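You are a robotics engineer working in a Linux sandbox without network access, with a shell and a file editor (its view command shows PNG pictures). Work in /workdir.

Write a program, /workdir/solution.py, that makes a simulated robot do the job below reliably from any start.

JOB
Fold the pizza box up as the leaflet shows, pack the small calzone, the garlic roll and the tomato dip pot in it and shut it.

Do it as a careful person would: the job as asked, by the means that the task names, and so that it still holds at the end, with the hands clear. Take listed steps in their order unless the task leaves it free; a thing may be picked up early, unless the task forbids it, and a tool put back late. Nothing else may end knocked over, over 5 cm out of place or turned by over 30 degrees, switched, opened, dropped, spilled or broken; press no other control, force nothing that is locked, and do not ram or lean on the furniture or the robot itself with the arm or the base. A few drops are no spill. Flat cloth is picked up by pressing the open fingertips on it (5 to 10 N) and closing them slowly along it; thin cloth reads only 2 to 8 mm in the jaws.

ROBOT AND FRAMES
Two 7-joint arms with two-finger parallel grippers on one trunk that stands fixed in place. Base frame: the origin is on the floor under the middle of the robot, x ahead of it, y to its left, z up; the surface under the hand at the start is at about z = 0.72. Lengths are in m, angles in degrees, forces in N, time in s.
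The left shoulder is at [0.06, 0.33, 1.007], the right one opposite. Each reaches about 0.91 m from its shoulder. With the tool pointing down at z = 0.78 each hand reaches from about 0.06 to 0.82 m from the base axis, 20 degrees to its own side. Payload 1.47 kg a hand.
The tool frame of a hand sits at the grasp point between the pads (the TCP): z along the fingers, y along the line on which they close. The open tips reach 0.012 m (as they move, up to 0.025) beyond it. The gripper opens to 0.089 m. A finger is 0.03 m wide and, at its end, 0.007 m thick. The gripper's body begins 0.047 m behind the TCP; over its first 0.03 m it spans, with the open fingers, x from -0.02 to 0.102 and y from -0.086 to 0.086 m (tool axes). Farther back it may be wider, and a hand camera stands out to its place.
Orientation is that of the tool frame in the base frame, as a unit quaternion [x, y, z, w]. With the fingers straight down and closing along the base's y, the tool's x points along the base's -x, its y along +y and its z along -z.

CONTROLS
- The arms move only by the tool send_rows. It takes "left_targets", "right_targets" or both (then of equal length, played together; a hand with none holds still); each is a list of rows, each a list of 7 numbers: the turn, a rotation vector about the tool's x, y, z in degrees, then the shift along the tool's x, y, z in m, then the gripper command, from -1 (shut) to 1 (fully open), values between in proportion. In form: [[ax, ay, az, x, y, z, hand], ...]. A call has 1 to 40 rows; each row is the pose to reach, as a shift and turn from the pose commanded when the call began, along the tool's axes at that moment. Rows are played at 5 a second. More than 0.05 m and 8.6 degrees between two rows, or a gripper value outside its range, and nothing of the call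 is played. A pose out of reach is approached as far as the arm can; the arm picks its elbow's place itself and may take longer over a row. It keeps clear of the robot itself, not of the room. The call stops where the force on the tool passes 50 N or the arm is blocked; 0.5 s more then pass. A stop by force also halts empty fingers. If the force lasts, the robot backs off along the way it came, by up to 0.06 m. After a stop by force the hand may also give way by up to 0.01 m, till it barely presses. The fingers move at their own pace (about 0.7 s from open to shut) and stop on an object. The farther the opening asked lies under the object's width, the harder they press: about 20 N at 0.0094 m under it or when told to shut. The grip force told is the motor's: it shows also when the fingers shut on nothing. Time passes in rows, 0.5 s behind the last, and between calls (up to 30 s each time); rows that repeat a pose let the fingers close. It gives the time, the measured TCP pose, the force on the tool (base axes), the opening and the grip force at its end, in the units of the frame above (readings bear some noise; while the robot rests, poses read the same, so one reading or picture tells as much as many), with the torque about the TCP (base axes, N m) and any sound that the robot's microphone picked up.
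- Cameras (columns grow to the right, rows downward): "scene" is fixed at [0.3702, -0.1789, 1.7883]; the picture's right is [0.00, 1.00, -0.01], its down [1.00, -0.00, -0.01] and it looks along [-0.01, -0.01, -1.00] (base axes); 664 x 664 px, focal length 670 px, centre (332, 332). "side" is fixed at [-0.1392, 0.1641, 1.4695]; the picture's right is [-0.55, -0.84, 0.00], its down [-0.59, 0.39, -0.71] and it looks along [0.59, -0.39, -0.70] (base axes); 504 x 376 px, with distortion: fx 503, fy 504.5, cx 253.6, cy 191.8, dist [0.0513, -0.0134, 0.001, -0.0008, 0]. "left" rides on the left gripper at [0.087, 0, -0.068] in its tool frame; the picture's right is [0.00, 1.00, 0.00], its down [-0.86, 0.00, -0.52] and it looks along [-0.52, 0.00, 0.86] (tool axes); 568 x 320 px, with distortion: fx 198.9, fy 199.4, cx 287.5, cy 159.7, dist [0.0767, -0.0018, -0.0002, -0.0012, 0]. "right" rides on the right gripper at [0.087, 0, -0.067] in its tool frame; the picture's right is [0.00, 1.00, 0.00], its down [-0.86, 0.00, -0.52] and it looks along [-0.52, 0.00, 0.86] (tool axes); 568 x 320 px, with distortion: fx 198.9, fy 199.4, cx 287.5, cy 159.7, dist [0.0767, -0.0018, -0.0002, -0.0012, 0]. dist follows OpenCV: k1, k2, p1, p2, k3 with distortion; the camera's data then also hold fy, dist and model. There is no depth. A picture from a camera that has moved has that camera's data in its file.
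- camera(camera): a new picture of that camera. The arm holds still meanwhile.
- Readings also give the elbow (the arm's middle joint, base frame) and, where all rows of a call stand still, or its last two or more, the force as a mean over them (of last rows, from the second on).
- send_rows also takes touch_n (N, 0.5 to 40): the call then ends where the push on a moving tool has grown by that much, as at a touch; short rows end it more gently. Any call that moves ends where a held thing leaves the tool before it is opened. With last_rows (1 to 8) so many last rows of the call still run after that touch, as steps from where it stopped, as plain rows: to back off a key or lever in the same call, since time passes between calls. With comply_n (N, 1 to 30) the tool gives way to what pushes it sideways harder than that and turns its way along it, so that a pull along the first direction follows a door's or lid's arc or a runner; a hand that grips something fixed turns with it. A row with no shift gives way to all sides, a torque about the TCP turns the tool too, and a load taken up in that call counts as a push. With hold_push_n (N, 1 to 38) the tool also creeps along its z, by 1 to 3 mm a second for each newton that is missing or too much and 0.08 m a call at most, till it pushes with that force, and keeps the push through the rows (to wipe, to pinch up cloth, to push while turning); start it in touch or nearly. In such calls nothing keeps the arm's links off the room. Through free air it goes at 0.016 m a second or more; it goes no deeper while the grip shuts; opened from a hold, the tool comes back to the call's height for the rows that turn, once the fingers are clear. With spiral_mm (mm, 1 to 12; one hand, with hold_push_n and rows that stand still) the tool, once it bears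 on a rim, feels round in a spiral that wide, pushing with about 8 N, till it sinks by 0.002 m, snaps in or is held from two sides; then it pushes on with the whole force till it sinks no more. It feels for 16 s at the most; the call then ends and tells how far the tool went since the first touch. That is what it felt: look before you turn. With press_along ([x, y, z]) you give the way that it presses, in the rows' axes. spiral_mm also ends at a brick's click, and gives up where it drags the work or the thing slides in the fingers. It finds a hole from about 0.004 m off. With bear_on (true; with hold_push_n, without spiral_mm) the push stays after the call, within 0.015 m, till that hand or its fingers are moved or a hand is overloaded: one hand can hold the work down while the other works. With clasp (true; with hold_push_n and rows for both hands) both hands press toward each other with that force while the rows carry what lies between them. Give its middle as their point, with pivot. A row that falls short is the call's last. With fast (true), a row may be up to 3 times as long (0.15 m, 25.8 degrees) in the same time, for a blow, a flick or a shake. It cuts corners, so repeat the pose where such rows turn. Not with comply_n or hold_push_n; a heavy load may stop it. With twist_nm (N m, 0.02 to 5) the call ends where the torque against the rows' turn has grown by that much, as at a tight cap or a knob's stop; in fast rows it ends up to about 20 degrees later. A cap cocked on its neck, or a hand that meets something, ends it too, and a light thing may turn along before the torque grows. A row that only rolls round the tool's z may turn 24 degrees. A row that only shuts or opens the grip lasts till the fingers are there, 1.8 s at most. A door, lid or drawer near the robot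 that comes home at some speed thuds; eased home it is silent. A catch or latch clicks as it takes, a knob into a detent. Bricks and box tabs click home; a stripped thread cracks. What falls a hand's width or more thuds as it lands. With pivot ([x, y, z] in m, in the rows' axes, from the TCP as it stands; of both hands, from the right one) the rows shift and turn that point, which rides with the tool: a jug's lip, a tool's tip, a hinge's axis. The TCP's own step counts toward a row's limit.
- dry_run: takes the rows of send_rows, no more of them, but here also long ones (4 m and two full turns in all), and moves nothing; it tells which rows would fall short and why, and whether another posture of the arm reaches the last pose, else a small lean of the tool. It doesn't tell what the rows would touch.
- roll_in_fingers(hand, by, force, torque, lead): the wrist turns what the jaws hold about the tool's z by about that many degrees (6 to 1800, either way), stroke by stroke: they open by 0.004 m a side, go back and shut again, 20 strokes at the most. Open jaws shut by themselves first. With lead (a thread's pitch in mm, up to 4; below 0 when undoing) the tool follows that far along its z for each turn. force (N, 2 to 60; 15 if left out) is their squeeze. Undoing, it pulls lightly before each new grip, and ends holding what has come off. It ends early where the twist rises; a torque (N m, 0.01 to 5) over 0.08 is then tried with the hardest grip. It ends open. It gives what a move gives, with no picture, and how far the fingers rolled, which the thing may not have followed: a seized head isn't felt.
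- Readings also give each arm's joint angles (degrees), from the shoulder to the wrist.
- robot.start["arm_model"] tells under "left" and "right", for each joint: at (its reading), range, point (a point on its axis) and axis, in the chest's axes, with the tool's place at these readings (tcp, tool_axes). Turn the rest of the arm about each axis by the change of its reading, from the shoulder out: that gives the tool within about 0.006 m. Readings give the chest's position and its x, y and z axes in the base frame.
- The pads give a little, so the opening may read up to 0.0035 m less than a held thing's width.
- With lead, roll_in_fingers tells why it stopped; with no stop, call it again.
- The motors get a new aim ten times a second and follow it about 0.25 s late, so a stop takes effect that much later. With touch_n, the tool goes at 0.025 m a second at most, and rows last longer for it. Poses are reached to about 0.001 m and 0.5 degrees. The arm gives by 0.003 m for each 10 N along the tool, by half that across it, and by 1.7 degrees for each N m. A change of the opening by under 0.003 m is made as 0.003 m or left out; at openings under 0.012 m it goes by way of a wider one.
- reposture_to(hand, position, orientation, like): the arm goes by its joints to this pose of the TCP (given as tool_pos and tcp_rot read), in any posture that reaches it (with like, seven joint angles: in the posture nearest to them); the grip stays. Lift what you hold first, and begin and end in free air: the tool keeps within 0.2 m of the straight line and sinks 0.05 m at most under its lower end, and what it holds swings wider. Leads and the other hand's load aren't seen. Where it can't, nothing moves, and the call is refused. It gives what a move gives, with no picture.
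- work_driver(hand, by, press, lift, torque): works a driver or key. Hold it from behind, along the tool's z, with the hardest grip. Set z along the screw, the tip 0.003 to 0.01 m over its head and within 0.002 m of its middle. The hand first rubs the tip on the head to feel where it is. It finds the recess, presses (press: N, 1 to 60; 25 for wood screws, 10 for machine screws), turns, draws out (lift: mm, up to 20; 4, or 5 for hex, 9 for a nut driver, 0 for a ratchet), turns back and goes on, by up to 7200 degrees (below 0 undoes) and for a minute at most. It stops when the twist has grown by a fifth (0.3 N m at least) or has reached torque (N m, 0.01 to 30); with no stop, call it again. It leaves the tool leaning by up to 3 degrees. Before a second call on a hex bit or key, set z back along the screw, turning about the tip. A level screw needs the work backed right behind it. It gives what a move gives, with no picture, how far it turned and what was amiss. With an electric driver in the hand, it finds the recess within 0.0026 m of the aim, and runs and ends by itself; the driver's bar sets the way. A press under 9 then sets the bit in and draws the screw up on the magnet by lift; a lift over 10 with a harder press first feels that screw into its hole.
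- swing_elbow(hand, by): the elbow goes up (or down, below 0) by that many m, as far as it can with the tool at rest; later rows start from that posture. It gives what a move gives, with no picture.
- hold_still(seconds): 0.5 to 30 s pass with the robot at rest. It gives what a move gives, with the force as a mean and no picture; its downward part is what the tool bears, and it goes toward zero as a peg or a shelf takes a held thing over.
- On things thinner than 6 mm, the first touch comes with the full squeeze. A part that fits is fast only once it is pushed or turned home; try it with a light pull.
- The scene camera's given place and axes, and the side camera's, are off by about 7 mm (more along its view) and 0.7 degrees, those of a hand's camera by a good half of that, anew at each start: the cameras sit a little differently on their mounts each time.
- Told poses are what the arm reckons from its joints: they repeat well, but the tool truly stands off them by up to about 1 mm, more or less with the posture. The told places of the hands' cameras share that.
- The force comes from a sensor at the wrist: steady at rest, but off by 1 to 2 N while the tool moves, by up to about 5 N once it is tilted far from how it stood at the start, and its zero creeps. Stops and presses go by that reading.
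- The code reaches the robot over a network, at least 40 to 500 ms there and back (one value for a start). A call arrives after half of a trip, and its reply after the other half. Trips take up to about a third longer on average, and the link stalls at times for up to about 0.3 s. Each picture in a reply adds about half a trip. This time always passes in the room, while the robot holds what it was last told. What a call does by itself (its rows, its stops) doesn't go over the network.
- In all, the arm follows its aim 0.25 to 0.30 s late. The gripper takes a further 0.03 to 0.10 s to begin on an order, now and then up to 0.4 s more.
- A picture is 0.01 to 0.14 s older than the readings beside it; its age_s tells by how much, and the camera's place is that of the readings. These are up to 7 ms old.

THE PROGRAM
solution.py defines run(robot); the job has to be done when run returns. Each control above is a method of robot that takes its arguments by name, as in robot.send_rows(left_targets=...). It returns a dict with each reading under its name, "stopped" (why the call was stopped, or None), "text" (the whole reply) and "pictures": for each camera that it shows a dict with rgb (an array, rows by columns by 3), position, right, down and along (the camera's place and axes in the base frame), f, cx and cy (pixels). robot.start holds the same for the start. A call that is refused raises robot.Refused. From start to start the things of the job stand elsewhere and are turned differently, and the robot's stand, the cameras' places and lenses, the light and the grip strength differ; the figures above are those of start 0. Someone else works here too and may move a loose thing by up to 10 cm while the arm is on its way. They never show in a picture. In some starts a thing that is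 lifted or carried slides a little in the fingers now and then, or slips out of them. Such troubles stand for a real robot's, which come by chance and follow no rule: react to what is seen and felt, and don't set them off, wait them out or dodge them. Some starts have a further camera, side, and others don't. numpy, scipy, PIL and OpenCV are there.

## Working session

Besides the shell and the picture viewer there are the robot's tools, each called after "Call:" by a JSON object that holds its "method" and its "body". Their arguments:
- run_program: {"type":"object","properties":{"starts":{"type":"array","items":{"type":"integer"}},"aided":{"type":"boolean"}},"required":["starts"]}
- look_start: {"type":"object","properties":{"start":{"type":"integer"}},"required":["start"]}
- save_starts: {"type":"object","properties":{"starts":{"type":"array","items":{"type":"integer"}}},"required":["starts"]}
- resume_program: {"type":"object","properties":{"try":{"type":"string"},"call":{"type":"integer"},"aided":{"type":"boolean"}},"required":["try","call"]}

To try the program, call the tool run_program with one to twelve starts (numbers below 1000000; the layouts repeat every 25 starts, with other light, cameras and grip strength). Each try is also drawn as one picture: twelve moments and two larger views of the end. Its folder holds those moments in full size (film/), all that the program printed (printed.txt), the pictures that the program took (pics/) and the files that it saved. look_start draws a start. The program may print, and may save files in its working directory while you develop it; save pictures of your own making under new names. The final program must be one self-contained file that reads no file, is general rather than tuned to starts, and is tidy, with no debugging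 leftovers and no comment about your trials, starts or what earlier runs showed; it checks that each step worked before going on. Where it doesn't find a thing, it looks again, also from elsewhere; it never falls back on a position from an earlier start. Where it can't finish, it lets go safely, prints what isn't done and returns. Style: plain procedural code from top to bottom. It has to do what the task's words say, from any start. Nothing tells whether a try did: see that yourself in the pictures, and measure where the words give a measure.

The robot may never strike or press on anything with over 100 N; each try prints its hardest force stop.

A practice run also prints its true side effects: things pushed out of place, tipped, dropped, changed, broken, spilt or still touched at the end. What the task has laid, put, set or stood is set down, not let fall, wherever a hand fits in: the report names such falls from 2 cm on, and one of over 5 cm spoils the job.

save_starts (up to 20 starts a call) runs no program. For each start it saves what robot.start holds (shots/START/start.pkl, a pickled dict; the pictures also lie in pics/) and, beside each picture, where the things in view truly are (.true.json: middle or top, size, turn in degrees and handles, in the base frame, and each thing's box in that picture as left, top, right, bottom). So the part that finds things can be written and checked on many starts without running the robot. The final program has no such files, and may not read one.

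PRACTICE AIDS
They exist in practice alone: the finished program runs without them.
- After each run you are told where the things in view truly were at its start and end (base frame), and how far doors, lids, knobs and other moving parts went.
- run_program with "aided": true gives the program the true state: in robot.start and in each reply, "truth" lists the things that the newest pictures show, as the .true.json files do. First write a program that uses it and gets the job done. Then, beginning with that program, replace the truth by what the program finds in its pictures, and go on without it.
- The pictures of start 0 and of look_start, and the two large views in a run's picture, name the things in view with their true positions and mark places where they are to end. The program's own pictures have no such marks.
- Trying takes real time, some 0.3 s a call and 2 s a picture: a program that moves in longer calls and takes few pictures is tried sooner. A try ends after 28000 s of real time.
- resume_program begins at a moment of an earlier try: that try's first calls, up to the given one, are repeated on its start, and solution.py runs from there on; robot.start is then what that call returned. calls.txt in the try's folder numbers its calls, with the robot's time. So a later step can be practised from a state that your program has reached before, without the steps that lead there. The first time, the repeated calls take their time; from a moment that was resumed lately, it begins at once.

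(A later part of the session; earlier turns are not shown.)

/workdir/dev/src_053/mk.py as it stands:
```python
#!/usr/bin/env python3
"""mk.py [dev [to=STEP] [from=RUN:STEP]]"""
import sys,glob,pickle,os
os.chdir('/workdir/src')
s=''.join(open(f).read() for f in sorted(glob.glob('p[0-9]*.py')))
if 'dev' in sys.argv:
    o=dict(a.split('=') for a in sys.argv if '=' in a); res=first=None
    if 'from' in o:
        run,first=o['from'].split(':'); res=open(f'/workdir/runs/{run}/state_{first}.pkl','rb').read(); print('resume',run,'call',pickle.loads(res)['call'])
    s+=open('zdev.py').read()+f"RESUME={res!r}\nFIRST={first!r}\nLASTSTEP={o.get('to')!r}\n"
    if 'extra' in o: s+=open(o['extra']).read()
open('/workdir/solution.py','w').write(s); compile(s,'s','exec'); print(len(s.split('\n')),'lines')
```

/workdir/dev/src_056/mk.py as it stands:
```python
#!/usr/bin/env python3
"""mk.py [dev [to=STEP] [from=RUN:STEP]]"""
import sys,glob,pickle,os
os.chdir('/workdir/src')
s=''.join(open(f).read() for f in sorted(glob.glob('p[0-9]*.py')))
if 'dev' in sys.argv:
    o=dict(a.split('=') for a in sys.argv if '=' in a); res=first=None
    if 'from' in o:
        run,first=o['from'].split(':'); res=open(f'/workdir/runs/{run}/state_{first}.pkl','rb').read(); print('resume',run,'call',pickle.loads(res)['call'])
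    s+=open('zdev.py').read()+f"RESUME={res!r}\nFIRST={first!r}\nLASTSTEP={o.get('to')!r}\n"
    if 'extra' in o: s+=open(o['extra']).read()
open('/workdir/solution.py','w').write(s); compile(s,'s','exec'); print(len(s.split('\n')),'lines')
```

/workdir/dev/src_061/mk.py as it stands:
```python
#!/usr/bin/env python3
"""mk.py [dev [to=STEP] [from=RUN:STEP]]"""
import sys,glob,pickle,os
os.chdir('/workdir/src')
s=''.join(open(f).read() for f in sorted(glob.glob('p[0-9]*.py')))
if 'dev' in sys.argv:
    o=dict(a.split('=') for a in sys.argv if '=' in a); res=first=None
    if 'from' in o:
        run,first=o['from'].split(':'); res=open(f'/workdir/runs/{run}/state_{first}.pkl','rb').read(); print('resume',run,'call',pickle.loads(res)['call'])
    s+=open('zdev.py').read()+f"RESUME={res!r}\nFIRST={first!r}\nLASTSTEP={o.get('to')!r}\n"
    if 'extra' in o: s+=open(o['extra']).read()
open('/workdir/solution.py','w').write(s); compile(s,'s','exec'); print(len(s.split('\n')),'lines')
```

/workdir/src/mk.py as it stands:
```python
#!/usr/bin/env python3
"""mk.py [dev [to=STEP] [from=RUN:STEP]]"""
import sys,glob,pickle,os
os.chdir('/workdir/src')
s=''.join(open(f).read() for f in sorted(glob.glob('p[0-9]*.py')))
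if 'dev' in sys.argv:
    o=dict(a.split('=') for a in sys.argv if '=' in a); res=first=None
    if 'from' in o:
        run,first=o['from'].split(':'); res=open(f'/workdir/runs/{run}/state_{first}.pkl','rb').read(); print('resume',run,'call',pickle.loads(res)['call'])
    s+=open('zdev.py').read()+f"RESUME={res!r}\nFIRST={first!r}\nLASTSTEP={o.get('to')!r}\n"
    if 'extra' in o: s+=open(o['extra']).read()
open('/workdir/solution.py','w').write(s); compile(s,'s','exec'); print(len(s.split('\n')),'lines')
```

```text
truly, parts that move: pizza box back wall turns from 90 (shut) to 0 (open) degrees: -0 at the start, -0.1 to 90.5 on the way, 87.4 at the end; pizza box inner wall turns from 90 (shut) to 0 (open) degrees: 0 at the start, 0 to 107.6 on the way, 91.1 at the end; pizza box right front ear turns from 90 (shut) to 0 (open) degrees: -0 at the start, -69.7 to 149.8 on the way, 89.6 at the end; pizza box right back ear turns from 90 (shut) to 0 (open) degrees: 0 at the start, -69.7 to 148.8 on the way, 89.4 at the end; pizza box wall top turns from 90 (shut) to 0 (open) degrees: 0 at the start, 0 to 97.9 on the way, 88.1 at the end; pizza box left back ear turns from 90 (shut) to 0 (open) degrees: 0 at the start, -68.4 to 150.4 on the way, 89.4 at the end; pizza box right side turns from 90 (shut) to 0 (open) degrees: 0 at the start, 0 to 158 on the way, 89.9 at the end; pizza box left side turns from 90 (shut) to 0 (open) degrees: 0 at the start, 0 to 157.7 on the way, 89.9 at the end
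756 The box is folded, packed and shut.

start 21: the program ran to its end; ended at 1293 s after 808 calls; force stops 0; side effects: none; picture: runs/065_start21/film.png
truly, at the start (base frame, m): pizza box middle [0.375, -0.103, 0.721], turned -176.0 degrees; small calzone middle [0.558, 0.151, 0.748], turned -98.0 degrees; pizza box inside top [0.375, -0.105, 0.723], turned -176.0 degrees; garlic roll middle [0.439, 0.169, 0.748], turned 82.0 degrees; tomato dip pot middle [0.358, 0.181, 0.748], turned -98.0 degrees; serving board middle [0.474, 0.164, 0.726], turned -98.0 degrees; pizza box left side middle [0.501, -0.095, 0.721], turned to 0.0 degrees (shut 90.0, open 0.0); pizza box left back ear middle [0.509, -0.225, 0.721], turned to 0.0 degrees (shut 90.0, open 0.0); pizza box back wall middle [0.384, -0.234, 0.721], turned to -0.0 degrees (shut 90.0, open 0.0); pizza box inner wall middle [0.363, 0.081, 0.721], turned to 0.0 degrees (shut 90.0, open 0.0); pizza box wall top middle [0.365, 0.055, 0.721], turned to 0.0 degrees (shut 90.0, open 0.0); pizza box left front ear middle [0.492, 0.037, 0.721], turned to -0.0 degrees (shut 90.0, open 0.0); pizza box front wall middle [0.367, 0.027, 0.721], turned to -0.0 degrees (shut 90.0, open 0.0); folded red t-shirt middle [0.38, 0.392, 0.751], turned -89.0 degrees; pizza box right side middle [0.25, -0.112, 0.721], turned to 0.0 degrees (shut 90.0, open 0.0); pizza box right back ear middle [0.259, -0.242, 0.721], turned to 0.0 degrees (shut 90.0, open 0.0)
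truly, at the end (base frame, m): pizza box middle [0.438, -0.082, 0.721], turned -180.0 degrees; small calzone middle [0.438, -0.126, 0.739], turned -91.0 degrees; pizza box inside top [0.438, -0.083, 0.723], turned -180.0 degrees; garlic roll middle [0.476, -0.043, 0.739], turned 36.0 degrees; tomato dip pot middle [0.399, -0.045, 0.739], turned -54.0 degrees; pizza box wall top middle [0.438, 0.022, 0.77], turned to 87.7 degrees (shut 90.0, open 0.0); serving board middle [0.474, 0.164, 0.726], turned -98.0 degrees; pizza box front wall middle [0.438, 0.025, 0.746], turned to 89.4 degrees (shut 90.0, open 0.0); pizza box left front ear middle [0.51, 0.022, 0.746], turned to 89.6 degrees (shut 90.0, open 0.0); pizza box inner wall middle [0.438, 0.018, 0.746], turned to 91.5 degrees (shut 90.0, open 0.0); pizza box lid flap middle [0.438, 0.014, 0.747], turned to 86.4 degrees (shut 90.0, open 0.0); pizza box right front ear middle [0.366, 0.022, 0.746], turned to 89.6 degrees (shut 90.0, open 0.0); pizza box lid middle [0.438, -0.089, 0.768], turned to 93.2 degrees (shut 90.0, open 0.0); pizza box left lid wing middle [0.533, -0.086, 0.749], turned to 95.6 degrees (shut 90.0, open 0.0); pizza box left side middle [0.54, -0.082, 0.746], turned to 89.9 degrees (shut 90.0, open 0.0); pizza box right lid wing middle [0.344, -0.086, 0.749], turned to 98.6 degrees (shut 90.0, open 0.0)
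truly, parts that move: pizza box left side turns from 90 (shut) to 0 (open) degrees: 0 at the start, 0 to 158.2 on the way, 89.9 at the end; pizza box left back ear turns from 90 (shut) to 0 (open) degrees: 0 at the start, -70.3 to 149.6 on the way, 89.4 at the end; pizza box back wall turns from 90 (shut) to 0 (open) degrees: -0 at the start, -0.2 to 90.5 on the way, 87.4 at the end; pizza box inner wall turns from 90 (shut) to 0 (open) degrees: 0 at the start, 0 to 108.2 on the way, 91.5 at the end; pizza box wall top turns from 90 (shut) to 0 (open) degrees: 0 at the start, 0 to 98 on the way, 87.7 at the end; pizza box left front ear turns from 90 (shut) to 0 (open) degrees: -0 at the start, -70.3 to 150.4 on the way, 89.6 at the end; pizza box front wall turns from 90 (shut) to 0 (open) degrees: -0 at the start, -0 to 90.6 on the way, 89.4 at the end; pizza box right side turns from 90 (shut) to 0 (open) degrees: 0 at the start, 0 to 158.6 on the way, 89.9 at the end
808 The box is folded, packed and shut.

start 22: the program ran to its end; ended at 1489 s after 732 calls; force stops 0; side effects: none; picture: runs/065_start22/film.png
truly, at the start (base frame, m): pizza box middle [0.514, -0.112, 0.721], turned -166.0 degrees; small calzone middle [0.627, 0.255, 0.748], turned -72.0 degrees; pizza box inside top [0.515, -0.114, 0.723], turned -166.0 degrees; garlic roll middle [0.513, 0.218, 0.748], turned 108.0 degrees; tomato dip pot middle [0.435, 0.193, 0.748], turned -72.0 degrees; pizza box right side middle [0.393, -0.143, 0.721], turned to 0.0 degrees (shut 90.0, open 0.0); pizza box right back ear middle [0.424, -0.269, 0.721], turned to 0.0 degrees (shut 90.0, open 0.0); pizza box back wall middle [0.546, -0.239, 0.721], turned to -0.0 degrees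 (shut 90.0, open 0.0); pizza box right front ear middle [0.361, -0.014, 0.721], turned to -0.0 degrees (shut 90.0, open 0.0); pizza box front wall middle [0.483, 0.015, 0.721], turned to -0.0 degrees (shut 90.0, open 0.0); serving board middle [0.546, 0.229, 0.726], turned -72.0 degrees; pizza box inner wall middle [0.47, 0.067, 0.721], turned to 0.0 degrees (shut 90.0, open 0.0); pizza box wall top middle [0.476, 0.041, 0.721], turned to 0.0 degrees (shut 90.0, open 0.0); pizza box left side middle [0.636, -0.082, 0.721], turned to 0.0 degrees (shut 90.0, open 0.0); pizza box left back ear middle [0.668, -0.208, 0.721], turned to 0.0 degrees (shut 90.0, open 0.0); pizza box right lid wing middle [0.465, -0.392, 0.721], turned to 0.0 degrees (shut 90.0, open 0.0)
truly, at the end (base frame, m): pizza box middle [0.438, 0.019, 0.721], turned -179.0 degrees; small calzone middle [0.436, -0.024, 0.739], turned -91.0 degrees; pizza box inside top [0.438, 0.017, 0.723], turned -179.0 degrees; pizza box wall top middle [0.437, 0.123, 0.77], turned to 87.6 degrees (shut 90.0, open 0.0); serving board middle [0.546, 0.229, 0.726], turned -72.0 degrees; pizza box front wall middle [0.436, 0.126, 0.746], turned to 89.4 degrees (shut 90.0, open 0.0); pizza box left front ear middle [0.509, 0.124, 0.746], turned to 89.6 degrees (shut 90.0, open 0.0); pizza box lid flap middle [0.437, 0.114, 0.749], turned to 86.9 degrees (shut 90.0, open 0.0); pizza box inner wall middle [0.437, 0.119, 0.746], turned to 91.5 degrees (shut 90.0, open 0.0); pizza box right front ear middle [0.364, 0.121, 0.746], turned to 89.6 degrees (shut 90.0, open 0.0); pizza box lid middle [0.438, 0.012, 0.769], turned to 92.8 degrees (shut 90.0, open 0.0); pizza box left lid wing middle [0.533, 0.017, 0.75],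 turned to 95.4 degrees (shut 90.0, open 0.0); pizza box left side middle [0.54, 0.021, 0.746], turned to 89.9 degrees (shut 90.0, open 0.0); pizza box right lid wing middle [0.344, 0.014, 0.75], turned to 97.9 degrees (shut 90.0, open 0.0); pizza box right side middle [0.337, 0.018, 0.746], turned to 89.9 degrees (shut 90.0, open 0.0); folded red t-shirt middle [0.379, 0.492, 0.751], turned -89.0 degrees
truly, parts that move: pizza box right side turns from 90 (shut) to 0 (open) degrees: 0 at the start, 0 to 158.4 on the way, 89.9 at the end; pizza box right back ear turns from 90 (shut) to 0 (open) degrees: 0 at the start, -70.8 to 150.3 on the way, 89.4 at the end; pizza box back wall turns from 90 (shut) to 0 (open) degrees: -0 at the start, -0.1 to 90.5 on the way, 87.4 at the end; pizza box right front ear turns from 90 (shut) to 0 (open) degrees: -0 at the start, -70.8 to 148.6 on the way, 89.6 at the end; pizza box front wall turns from 90 (shut) to 0 (open) degrees: -0 at the start, -0 to 90.6 on the way, 89.4 at the end; pizza box inner wall turns from 90 (shut) to 0 (open) degrees: 0 at the start, 0 to 109 on the way, 91.5 at the end; pizza box wall top turns from 90 (shut) to 0 (open) degrees: 0 at the start, 0 to 97.8 on the way, 87.6 at the end; pizza box left side turns from 90 (shut) to 0 (open) degrees: 0 at the start, 0 to 157.7 on the way, 89.9 at the end
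732 The box is folded, packed and shut.

start 23: the program ran to its end; ended at 1176 s after 750 calls; force stops 1, the hardest at 50 N; side effects: none; picture: runs/065_start23/film.png
truly, at the start (base frame, m): pizza box middle [0.416, -0.182, 0.721], turned 168.0 degrees; small calzone middle [0.48, 0.174, 0.748], turned 72.0 degrees; pizza box inside top [0.416, -0.184, 0.723], turned 168.0 degrees; garlic roll middle [0.594, 0.137, 0.748], turned -108.0 degrees; tomato dip pot middle [0.672, 0.112, 0.748], turned 72.0 degrees; pizza box left side middle [0.539, -0.208, 0.721], turned to 0.0 degrees (shut 90.0, open 0.0); pizza box front wall middle [0.443, -0.054, 0.721], turned to -0.0 degrees (shut 90.0, open 0.0); pizza box right side middle [0.293, -0.156, 0.721], turned to 0.0 degrees (shut 90.0, open 0.0); pizza box back wall middle [0.389, -0.31, 0.721], turned to 0.0 degrees (shut 90.0, open 0.0); pizza box wall top middle [0.448, -0.027, 0.721], turned to -0.0 degrees (shut 90.0, open 0.0); pizza box left front ear middle [0.566, -0.078, 0.721], turned to -0.0 degrees (shut 90.0, open 0.0); pizza box inner wall middle [0.454, -0.001, 0.721], turned to 0.0 degrees (shut 90.0, open 0.0); pizza box left back ear middle [0.512, -0.335, 0.721], turned to 0.0 degrees (shut 90.0, open 0.0); pizza box right front ear middle [0.32, -0.027, 0.721], turned to -0.0 degrees (shut 90.0, open 0.0); pizza box right back ear middle [0.267, -0.284, 0.721], turned to 0.0 degrees (shut 90.0, open 0.0); serving board middle [0.56, 0.148, 0.726], turned 72.0 degrees
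truly, at the end (base frame, m): pizza box middle [0.436, -0.047, 0.721], turned -180.0 degrees; small calzone middle [0.434, -0.09, 0.739], turned 92.0 degrees; pizza box inside top [0.436, -0.049, 0.723], turned -180.0 degrees; garlic roll middle [0.397, -0.009, 0.739], turned -63.0 degrees; tomato dip pot middle [0.475, -0.007, 0.739], turned 27.0 degrees; pizza box wall top middle [0.436, 0.057, 0.77], turned to 86.8 degrees (shut 90.0, open 0.0); pizza box front wall middle [0.436, 0.06, 0.746], turned to 89.4 degrees (shut 90.0, open 0.0); pizza box left front ear middle [0.508, 0.057, 0.746], turned to 89.6 degrees (shut 90.0, open 0.0); pizza box lid flap middle [0.436, 0.048, 0.751], turned to 87.2 degrees (shut 90.0, open 0.0); pizza box inner wall middle [0.436, 0.053, 0.746], turned to 92.3 degrees (shut 90.0, open 0.0); serving board middle [0.56, 0.148, 0.726], turned 72.0 degrees; pizza box right front ear middle [0.364, 0.056, 0.746], turned to 89.6 degrees (shut 90.0, open 0.0); pizza box lid middle [0.436, -0.054, 0.77], turned to 92.4 degrees (shut 90.0, open 0.0); pizza box left lid wing middle [0.532, -0.05, 0.751], turned to 95.0 degrees (shut 90.0, open 0.0); pizza box left side middle [0.538, -0.047, 0.746], turned to 89.8 degrees (shut 90.0, open 0.0); pizza box right lid wing middle [0.342, -0.051, 0.751], turned to 98.3 degrees (shut 90.0, open 0.0)
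truly, parts that move: pizza box left side turns from 90 (shut) to 0 (open) degrees: 0 at the start, 0 to 157.6 on the way, 89.8 at the end; pizza box front wall turns from 90 (shut) to 0 (open) degrees: -0 at the start, -0 to 90.6 on the way, 89.4 at the end; pizza box right side turns from 90 (shut) to 0 (open) degrees: 0 at the start, 0 to 159.2 on the way, 89.9 at the end; pizza box back wall turns from 90 (shut) to 0 (open) degrees: 0 at the start, -0.2 to 90.5 on the way, 87.4 at the end; pizza box wall top turns from 90 (shut) to 0 (open) degrees: -0 at the start, -0 to 97.8 on the way, 86.8 at the end; pizza box left front ear turns from 90 (shut) to 0 (open) degrees: -0 at the start, -68 to 149.5 on the way, 89.6 at the end; pizza box inner wall turns from 90 (shut) to 0 (open) degrees: 0 at the start, 0 to 109.7 on the way, 92.3 at the end; pizza box left back ear turns from 90 (shut) to 0 (open) degrees: 0 at the start, -68 to 150.5 on the way, 89.4 at the end
71 Starting the step again: a move was cut short: stopped in row 5 (left hand): the force on the tool passed its limit at 50 N (the readings are from after the stop); the commanded pose is now the measured one
750 The box is folded, packed and shut.

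start 24: the program ran to its end; ended at 1368 s after 716 calls; force stops 0; side effects: none; picture: runs/065_start24/film.png
truly, at the start (base frame, m): pizza box middle [0.466, -0.155, 0.721], turned 160.0 degrees; small calzone middle [0.626, 0.096, 0.748], turned -105.0 degrees; pizza box inside top [0.465, -0.156, 0.723], turned 160.0 degrees; garlic roll middle [0.511, 0.128, 0.748], turned 75.0 degrees; tomato dip pot middle [0.432, 0.15, 0.748], turned -105.0 degrees; pizza box back wall middle [0.422, -0.278, 0.721], turned to -0.0 degrees (shut 90.0, open 0.0); pizza box left back ear middle [0.54, -0.32, 0.721], turned to 0.0 degrees (shut 90.0, open 0.0); pizza box left side middle [0.584, -0.197, 0.721], turned to 0.0 degrees (shut 90.0, open 0.0); pizza box right back ear middle [0.304, -0.235, 0.721], turned to 0.0 degrees (shut 90.0, open 0.0); pizza box right side middle [0.348, -0.113, 0.721], turned to 0.0 degrees (shut 90.0, open 0.0); serving board middle [0.545, 0.119, 0.726], turned -105.0 degrees; pizza box lid middle [0.38, -0.396, 0.721], turned to -0.0 degrees (shut 90.0, open 0.0); pizza box front wall middle [0.51, -0.032, 0.721], turned to -0.0 degrees (shut 90.0, open 0.0); pizza box left lid wing middle [0.488, -0.438, 0.721], turned to 0.0 degrees (shut 90.0, open 0.0); pizza box right front ear middle [0.392, 0.012, 0.721], turned to -0.0 degrees (shut 90.0, open 0.0); pizza box inner wall middle [0.528, 0.02, 0.721], turned to 0.0 degrees (shut 90.0, open 0.0)
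truly, at the end (base frame, m): pizza box middle [0.438, -0.086, 0.721], turned 180.0 degrees; small calzone middle [0.436, -0.13, 0.739], turned -90.0 degrees; pizza box inside top [0.438, -0.088, 0.723], turned 180.0 degrees; garlic roll middle [0.478, -0.048, 0.739], turned 30.0 degrees; tomato dip pot middle [0.399, -0.048, 0.739], turned -61.0 degrees; pizza box wall top middle [0.438, 0.018, 0.77], turned to 87.3 degrees (shut 90.0, open 0.0); serving board middle [0.545, 0.119, 0.726], turned -105.0 degrees; pizza box front wall middle [0.438, 0.021, 0.746], turned to 89.4 degrees (shut 90.0, open 0.0); pizza box left front ear middle [0.51, 0.017, 0.746], turned to 89.6 degrees (shut 90.0, open 0.0); pizza box inner wall middle [0.438, 0.014, 0.746], turned to 91.8 degrees (shut 90.0, open 0.0); pizza box lid flap middle [0.438, 0.009, 0.748], turned to 86.6 degrees (shut 90.0, open 0.0); pizza box right front ear middle [0.366, 0.018, 0.746], turned to 89.6 degrees (shut 90.0, open 0.0); pizza box lid middle [0.438, -0.093, 0.769], turned to 93.0 degrees (shut 90.0, open 0.0); pizza box left lid wing middle [0.533, -0.09, 0.75], turned to 96.1 degrees (shut 90.0, open 0.0); pizza box left side middle [0.539, -0.086, 0.746], turned to 89.9 degrees (shut 90.0, open 0.0); pizza box right lid wing middle [0.343, -0.09, 0.75], turned to 97.9 degrees (shut 90.0, open 0.0)
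truly, parts that move: pizza box back wall turns from 90 (shut) to 0 (open) degrees: -0 at the start, -0.1 to 90.5 on the way, 87.4 at the end; pizza box left back ear turns from 90 (shut) to 0 (open) degrees: 0 at the start, -68.4 to 150.9 on the way, 89.4 at the end; pizza box left side turns from 90 (shut) to 0 (open) degrees: 0 at the start, 0 to 157.7 on the way, 89.9 at the end; pizza box right back ear turns from 90 (shut) to 0 (open) degrees: 0 at the start, -73.4 to 150 on the way, 89.4 at the end; pizza box right side turns from 90 (shut) to 0 (open) degrees: 0 at the start, 0 to 159.2 on the way, 89.9 at the end; pizza box lid turns from 90 (shut) to 0 (open) degrees: -0 at the start, -1.4 to 93 on the way, 93 at the end; pizza box front wall turns from 90 (shut) to 0 (open) degrees: -0 at the start, -0 to 90.6 on the way, 89.4 at the end; pizza box left lid wing turns from 90 (shut) to 0 (open) degrees: 0 at the start, 0 to 161.6 on the way, 96.1 at the end
716 The box is folded, packed and shut.
```

```bash
cd /workdir/src; ./mk.py; wc /workdir/solution.py
```

```text
1484 lines
 1483  8545 67014 /workdir/solution.py
```

```bash
cd /workdir; sed -n 1,420p solution.py
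```

```text
"""Folds the flat pizza box, packs the calzone, the garlic roll and the dip pot, and shuts the box."""
import re

import cv2
import numpy as np
from scipy.spatial.transform import Rotation as Rot

TABLE_Z = 0.72
TABLE_LENGTH = 1.0
CARD = 0.003
SHOULDER = {"left": np.array([0.06, 0.33]), "right": np.array([0.06, -0.33])}
SHOULDER_Z = 1.007
SIDE = {"left": 1, "right": -1}
OTHER = {"left": "right", "right": "left"}
FULL_OPEN = 0.0888
HALF_FINGER = 0.015
UP = np.array([0.0, 0.0, 1.0])

# The robot, its last reply, each hand's commanded pose, and all that is known of the box and the room.
S = {}


class Trouble(Exception):
    pass


# ---------------------------------------------------------------- frames and poses


def turn(axis, degrees):
    return Rot.from_rotvec(np.asarray(axis, float) * degrees, degrees=True)


def flat(degrees):
    a = np.radians(degrees)
    return np.array([np.cos(a), np.sin(a), 0.0])


def heading_of(v):
    return np.degrees(np.arctan2(v[1], v[0]))


def wrap(degrees):
    return (degrees + 180) % 360 - 180


def unit(v):
    return v / np.linalg.norm(v, axis=-1, keepdims=True)


def box_turn(box=None):
    """A box's place is (x, y, turn). Its X runs toward the far side wall and its Y toward the front wall."""
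    return turn(UP, (S["box"] if box is None else box)[2])


def to_base(point, box=None):
    box = S["box"] if box is None else box
    return np.array([box[0], box[1], TABLE_Z]) + box_turn(box).apply(point)


def to_box(point):
    return box_turn().inv().apply(np.asarray(point) - [S["box"][0], S["box"][1], TABLE_Z])


def tip_length(opening):
    """How far the fingertips reach beyond the TCP."""
    return np.sqrt(0.0533 ** 2 - (opening / 2 - 0.0097) ** 2) - 0.0283


def hand_turn(heading, lean=0.0, toward=0.0):
    """Fingers down, the camera's side toward `heading`, the wrist leaning toward `toward`."""
    return turn(flat(toward + 90), lean) * turn(UP, heading) * turn([1, 0, 0], 180)


def tip_pose(point, rot, opening, x=0.0, y=0.0, box=None):
    """The pose that puts the point (x, y) of the fingertips' plane at a point of the box frame."""
    rot = box_turn(box) * rot
    return to_base(point, box) - rot.apply([x, y, tip_length(opening)]), rot, opening


def shifted(hand, by, opening=None):
    """The hand's commanded pose, shifted along the box's axes."""
    pos, rot, now = S[hand]
    return pos + box_turn().apply(by), rot, now if opening is None else opening


def carried(hand, box, by=0.0):
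    """The hand's commanded pose, taken along with the box to another place."""
    pos, rot, opening = S[hand]
    return to_base(to_box(pos) + by, box), turn(UP, box[2] - S["box"][2]) * rot, opening


def measured(hand):
    reply = S["reply"]
    return np.array(reply[hand + "_tool_pos"]), Rot.from_quat(reply[hand + "_tcp_rot"])


def tip_place(hand):
    pos, rot = measured(hand)
    return to_box(pos + rot.apply([0, 0, tip_length(S["reply"][hand + "_width"])]))


def force(hand):
    return box_turn().inv().apply(S["reply"][hand + "_ft_force"])


# ---------------------------------------------------------------- moving the arms


def note(reply):
    S["reply"] = reply
    S["clicks"] += " ".join(re.findall("heard:.*", reply["text"])).count("click")
    return reply


def sync(hand, stopped=False):
    """Takes the measured pose as the commanded one."""
    pos, rot = measured(hand)
    _, aim, opening = S[hand]
    S[hand] = pos, rot if stopped or (aim.inv() * rot).magnitude() > 0.012 else aim, opening


def rows_through(hand, poses, step):
    pos, rot, _ = S[hand]
    rows = []
    for pose in poses:
        spin = (rot.inv() * pose[1]).as_rotvec(degrees=True)
        count = int(max(np.linalg.norm(pose[0] - pos) / step, np.linalg.norm(spin) / 8) + 0.999) or 1
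        for share in np.arange(1, count + 1) / count:
            rows.append((pos + (pose[0] - pos) * share, rot * turn(spin, share), pose[2]))
        pos, rot, _ = pose
    return rows


def move_hands(ways, step=0.04, **options):
    """Leads hands through lists of (position, turn, opening), `step` a row. Tells whether a touch ended the move."""
    rows = {hand: rows_through(hand, poses, step) for hand, poses in ways.items()}
    count = max(len(r) for r in rows.values())
    first = 0
    while first < count:
        targets, last = {}, {}
        for hand, r in rows.items():
            pos, rot, _ = S[hand]
            part = [r[min(i, len(r) - 1)] for i in range(first, min(first + 40, count))]
            targets[hand + "_targets"] = [
                [*(rot.inv() * q).as_rotvec(degrees=True).tolist(), *rot.inv().apply(p - pos).tolist(),
                 float(np.clip(2 * w / FULL_OPEN - 1, -1, 1))] for p, q, w in part]
            last[hand] = part[-1]
        reply = note(S["robot"].send_rows(**targets, **options))
        S.update(last)
        why = reply["stopped"]
        if "out of reach" in reply["text"] and max(np.linalg.norm(measured(h)[0] - S[h][0]) for h in rows) > 0.005:
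            why = why or "out of reach"
        if not why:
            first += 40
            continue
        for hand in SIDE:
            if hand in rows or f"{hand} hand" in why or "limit" in why:
                sync(hand, stopped=hand in rows)
        if "left the tool" in why:  # also told when a panel or a soft food eases off; the steps check for themselves
            first += max(int(re.search(r"row (\d+)", why).group(1)) - 2, 1)
        elif "touch_n" in options and not re.search("limit|reach", why):
            return True
        else:
            raise Trouble("a move was cut short: " + why)
    return False


def move(hand, poses, step=0.04, **options):
    return move_hands({hand: poses}, step, **options)


def dwell(seconds):
    note(S["robot"].hold_still(seconds=seconds))


def rise(hand, height):
    """Goes straight up, as far as the arm reaches."""
    lack = TABLE_Z + height - S[hand][0][2]
    try:
        if lack > 0.005:
            move(hand, [shifted(hand, UP * lack)], 0.03)
    except Trouble as trouble:
        if "reach" not in str(trouble):
            raise
    sync(hand)


def wrist_roll(hand, pos, rot):
    """The camera's heading, counted from the line that runs from the shoulder to the hand."""
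    return wrap(heading_of(rot.apply([1, 0, 0])) - heading_of(pos[:2] - SHOULDER[hand]))


def travel(hand, pose, height=0.16):
    """Up, across and down to a pose, turning the way that the wrist allows."""
    rise(hand, height)
    pos, rot, _ = S[hand]
    goal = np.append(pose[0][:2], max(pose[0][2], TABLE_Z + height))
    h0, h1 = (heading_of(r.apply([1, 0, 0])) for r in (rot, pose[1]))
    rolled = wrist_roll(hand, goal, pose[1]) - wrist_roll(hand, pos, rot)
    spin = rolled + wrap(h1 - h0 - rolled)
    rest = (rot.inv() * turn(UP, -spin) * pose[1]).as_rotvec(degrees=True)
    count = int(max(np.linalg.norm(goal - pos) / 0.045, (abs(spin) + np.linalg.norm(rest)) / 8)) + 1
    way = [(pos + (goal - pos) * s, turn(UP, spin * s) * rot * turn(rest, s), pose[2])
           for s in np.arange(1, count + 1) / count]
    move(hand, way + [pose], 0.046)
    sync(hand)


def reposture(hand, pos, rot):
    """Goes to a pose with the elbow straight above the line from the shoulder to the hand."""
    bearing = heading_of(pos[:2] - SHOULDER[hand])
    like = [-SIDE[hand] * bearing, -10, 0, 110, 0, 70, SIDE[hand] * wrist_roll(hand, pos, rot)]
    note(S["robot"].reposture_to(hand=hand, position=pos.tolist(), orientation=rot.as_quat().tolist(),
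                                 like=[float(a) for a in like]))
    S[hand] = (*measured(hand), S[hand][2])


def elbow_up(hand):
    """Brings an elbow that has swung to the side back over the arm, away from the wall."""
    if abs(S["reply"][hand + "_joint angles"][2]) > 20:
        note(S["robot"].swing_elbow(hand=hand, by=0.3))
    if abs(S["reply"][hand + "_joint angles"][2]) > 35:
        reposture(hand, *S[hand][:2])


def press_to(hand, wanted, rest):
    """Leans on what the hand touches until it pushes with the force wanted (box axes)."""
    arm = tip_place(hand) - to_box([*SHOULDER[hand], SHOULDER_Z])
    give = max(0.0011 * arm[:2] @ arm[:2], 0.0002)
    for _ in range(12):
        lack = np.asarray(wanted) + force(hand) - rest
        if np.abs(lack).max() < 2:
            break
        by = give * lack - (give - 0.0002) * unit(arm) * (unit(arm) @ lack)  # the arm is stiff along its length
        move(hand, [shifted(hand, by / max(1, np.linalg.norm(by) / 0.008))] * 2)


# ---------------------------------------------------------------- the box's shape


def mirrored(outline):
    return outline + [(-x, y) for x, y in outline[::-1]]


def make_panels():
    """name: (parent, a point of the crease, the heading out from it, outline), all as on the flat blank."""
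    panels = {
        "base": (None, (0, 0), 0, mirrored([(0.1015, -0.1065), (0.1015, 0.1066)])),
        "front": ("base", (0, 0.1066), 90, mirrored([(0.1, 0.1066), (0.1, 0.1547)])),
        "top": ("front", (0, 0.1547), 90, mirrored([(0.0975, 0.1547), (0.0975, 0.1613)])),
        "inner": ("top", (0, 0.1613), 90, mirrored([(0.0975, 0.1613), (0.096, 0.207)])),
        "back": ("base", (0, -0.1065), -90, mirrored([(0.1, -0.1545), (0.1, -0.1065)])),
        "lid": ("back", (0, -0.1545), -90, mirrored([(0.097, -0.358), (0.097, -0.1545)])),
        "flap": ("lid", (0, -0.358), -90, mirrored([(0.0805, -0.3975), (0.0925, -0.358)]))}
    for name, sign in (("far", 1), ("near", -1)):
        wall, out = name + " wall", 90 - 90 * sign
        for panel, parent, crease, heading, outline in (
                (wall, "base", (0.1015, 0), out,
                 [(0.1015, -0.1032), (0.1495, -0.1032), (0.1495, 0.1032), (0.1015, 0.1032)]),
                (name + " front ear", wall, (0.125, 0.1032), 90,
                 [(0.1045, 0.1032), (0.147, 0.1032), (0.147, 0.1425), (0.1375, 0.1625), (0.1045, 0.1625)]),
                (name + " back ear", wall, (0.125, -0.1032), -90,
                 [(0.1045, -0.1032), (0.147, -0.1032), (0.147, -0.139), (0.138, -0.159), (0.1045, -0.159)]),
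                (name + " tab", "inner", (0, 0.207), 90, [(0.036, 0.207), (0.074, 0.207), (0.073, 0.21), (0.037, 0.21)]),
                (name + " wing", "lid", (0.097, -0.245), out,
                 [(0.097, -0.1595), (0.107, -0.163), (0.1195, -0.175), (0.1295, -0.19), (0.1365, -0.204),
                  (0.1365, -0.335), (0.097, -0.351)])):
            panels[panel] = (parent, (sign * crease[0], crease[1]), heading, [(sign * x, y) for x, y in outline])
    return panels


PANELS = make_panels()
LOCKED = {"front": 90, "top": 87, "inner": 92, "far wall": 90, "near wall": 90, "far front ear": 90, "near front ear": 90}
TABLE, BROWN, WHITE = range(3)
TINTS = np.array([[0.25, 0.15], [-0.16, 0.29], [0.01, 0.02]])


def panel_frames(box, folds):
    """For each panel the turn and shift that take its points from the flat blank to the base frame."""
    frames = {"base": (box_turn(box).as_matrix(), np.array([box[0], box[1], TABLE_Z]))}
    for name, (parent, crease, out, _) in PANELS.items():
        if parent:
            rot, shift = frames[parent]
            fold, pivot = turn(flat(out - 90), folds[name]).as_matrix(), np.array([*crease, CARD / 2])
            frames[name] = rot @ fold, shift + rot @ (pivot - fold @ pivot)
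    return frames


def panel_sides(name):
    corners = np.array(PANELS[name][3], float)
    runs = np.roll(corners, -1, axis=0) - corners
    normals = runs[:, ::-1] * [1, -1] / np.linalg.norm(runs, axis=1)[:, None]
    return corners, runs, normals * np.sign(np.sum(normals * (corners - corners.mean(0)), axis=1))[:, None]


def cast(origin, rays, frames):
    """What each ray meets first: its colour, the ray's length there and the panel's number (-1: the table)."""
    colour, which = np.full(len(rays), TABLE), np.full(len(rays), -1)
    depth = np.full(len(rays), np.inf)
    for number, name in enumerate(PANELS):
        rot, shift = frames[name]
        corners, _, normals = panel_sides(name)
        planes = np.vstack([-UP, UP, np.pad(normals, ((0, 0), (0, 1)))])
        gaps = np.r_[0, CARD, np.sum(normals * corners, axis=1)] - planes @ ((origin - shift) @ rot)
        rates = rays @ rot @ planes.T
        lengths = gaps / np.where(np.abs(rates) < 1e-9, 1e-9, rates)
        entries = np.where(rates < 0, lengths, -np.inf)
        entry = entries.max(1)
        hit = (entry > 0) & (entry < np.where(rates < 0, np.inf, lengths).min(1)) & (entry < depth)
        depth[hit], which[hit] = entry[hit], number
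        colour[hit] = np.where(entries[hit].argmax(1) == 0, WHITE, BROWN)
    return colour, depth, which


# ---------------------------------------------------------------- fitting the box to pictures


def tint(rgb):
    """Green over red and green over blue, as logarithms: shade changes them little."""
    logs = np.log(rgb + 4)
    return logs[..., 1:2] - logs[..., ::2]


def arm_balls(hand, with_gripper):
    """Balls (middle, radius) that together cover one arm."""
    pos, rot = measured(hand)
    elbow, cuff = np.array(S["reply"][hand + "_elbow"]), pos + rot.apply([0, 0, -0.24])
    wrist = cuff + 0.076 * unit(np.append(SHOULDER[hand] - cuff[:2], 0))
    chain = [np.append(SHOULDER[hand], TABLE_Z), np.append(SHOULDER[hand], SHOULDER_Z), elbow, wrist]
    balls = [(p, 0.07) for a, b in zip(chain, chain[1:]) for p in np.linspace(a, b, 7)]
    if with_gripper:
        balls += [(pos + rot.apply([0, y, -0.075]), 0.04) for y in (-0.05, 0, 0.05)]
        balls += [(pos + rot.apply([0, 0, -z]), 0.065) for z in (0.13, 0.18, 0.24)]
    return balls


def make_view(camera, picture):
    left, _, right = np.linalg.svd([picture["right"], picture["down"], picture["along"]])
    rgb = np.asarray(picture["rgb"], np.float32)
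    coarse = cv2.blur(rgb, (5, 5))[::4, ::4]
    tints = tint(coarse)
    green = (tints[..., 0] > 0.02) & (tints.sum(-1) > 0.28)
    if green.sum() > 200:
        S["light", camera] = np.median(tints[green], axis=0) - TINTS[TABLE], np.median(coarse[green][:, 1])
    view = {"camera": camera, "axes": left @ right, "origin": np.array(picture["position"], float),
            "dist": picture.get("dist", np.zeros(5)), "middle": np.array([picture["cx"], picture["cy"]]) - 0.5,
            "focal": np.array([picture["f"], picture.get("fy", picture["f"])]),
            "light": S.get(("light", camera), (np.zeros(2), 90.0))}
    shown = np.ones(rgb.shape[:2], np.uint8)
    for centre, radius in [ball for hand in SIDE for ball in arm_balls(hand, hand != camera)]:
        sight = centre - view["origin"]
        if sight @ view["axes"][2] > radius:
            u = unit(np.cross(sight, view["axes"][1]))
            rim = [centre + radius * (x * u + y * unit(np.cross(sight, u))) for x, y, _ in map(flat, range(0, 360, 30))]
            cv2.fillPoly(shown, [pixels(view, slopes(view, np.array(rim))).astype(np.int32)], 0)
    if camera in SIDE:
        shown[int(0.9 * len(shown)):] = 0
    view["rgb"] = rgb * shown[..., None]
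    return view


def camera_pose(view, mount=None):
    """The camera's place and axes, set right by what is known of how it sits on its mount."""
    mount = S["mount"][view["camera"]] if mount is None else mount
    return view["origin"] + mount[:3] @ view["axes"], turn(mount[3:], 1).as_matrix() @ view["axes"]


def slopes(view, points, mount=None):
    """The sight lines to points, as x and y over depth in the camera's axes."""
    origin, axes = camera_pose(view, mount)
    local = (points - origin) @ axes.T
    return local[..., :2] / np.maximum(local[..., 2:], 1e-4)


def pixels(view, slope):
    k1, k2, p1, p2, k3 = view["dist"]
    x, y = np.moveaxis(np.clip(slope, -2, 2), -1, 0)
    r = x * x + y * y
    scale = 1 + k1 * r + k2 * r ** 2 + k3 * r ** 3
    bent = np.stack([x * scale + 2 * p1 * x * y + p2 * (r + 2 * x * x),
                     y * scale + p1 * (r + 2 * y * y) + 2 * p2 * x * y], -1)
    return bent * view["focal"] + view["middle"]


def sample(view, slope):
    """The picture's colours along a grid of sight lines; black where the picture tells nothing."""
    return cv2.remap(view["rgb"], pixels(view, slope).astype(np.float32), None, cv2.INTER_LINEAR)


def likeness(view, rgb):
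    """How much each colour looks like the table, the card's brown inside and its white outside (0 to 1)."""
    shade, brightness = view["light"]
    gaps = np.sum((tint(rgb)[..., None, :] - shade - TINTS) ** 2, axis=-1)
    odds = np.exp(-gaps / 0.02) * (rgb[..., 1:2] > np.array([0.15, 0.3, 0.8]) * brightness)
    odds[..., WHITE] += 1e-9
    whole = odds.sum(-1, keepdims=True) + np.exp(-gaps[..., WHITE:] / 0.02) * (rgb[..., 1:2] <= 0.8 * brightness)
    return odds / (whole + 0.004)


def expected(view, slope, frames):
    origin, axes = camera_pose(view)
    rays = np.concatenate([slope, np.ones_like(slope[..., :1])], -1).reshape(-1, 3) @ axes
    return cast(origin, rays, frames)[0].reshape(slope.shape[:-1])


def edge_samples():
    rows = []
    for number, name in enumerate(PANELS):
        for corner, run in zip(*panel_sides(name)[:2]):
            count = int(np.linalg.norm(run) / 0.006) + 1
            rows += [[number, *(corner + run * (i + 0.5) / count), z, *unit(run), 0]
                     for i in range(count) for z in (0, CARD)]
    rows = np.array(rows)
    return rows[:, 0].astype(int), rows[:, 1:4], rows[:, 4:]


EDGES = edge_samples()
```

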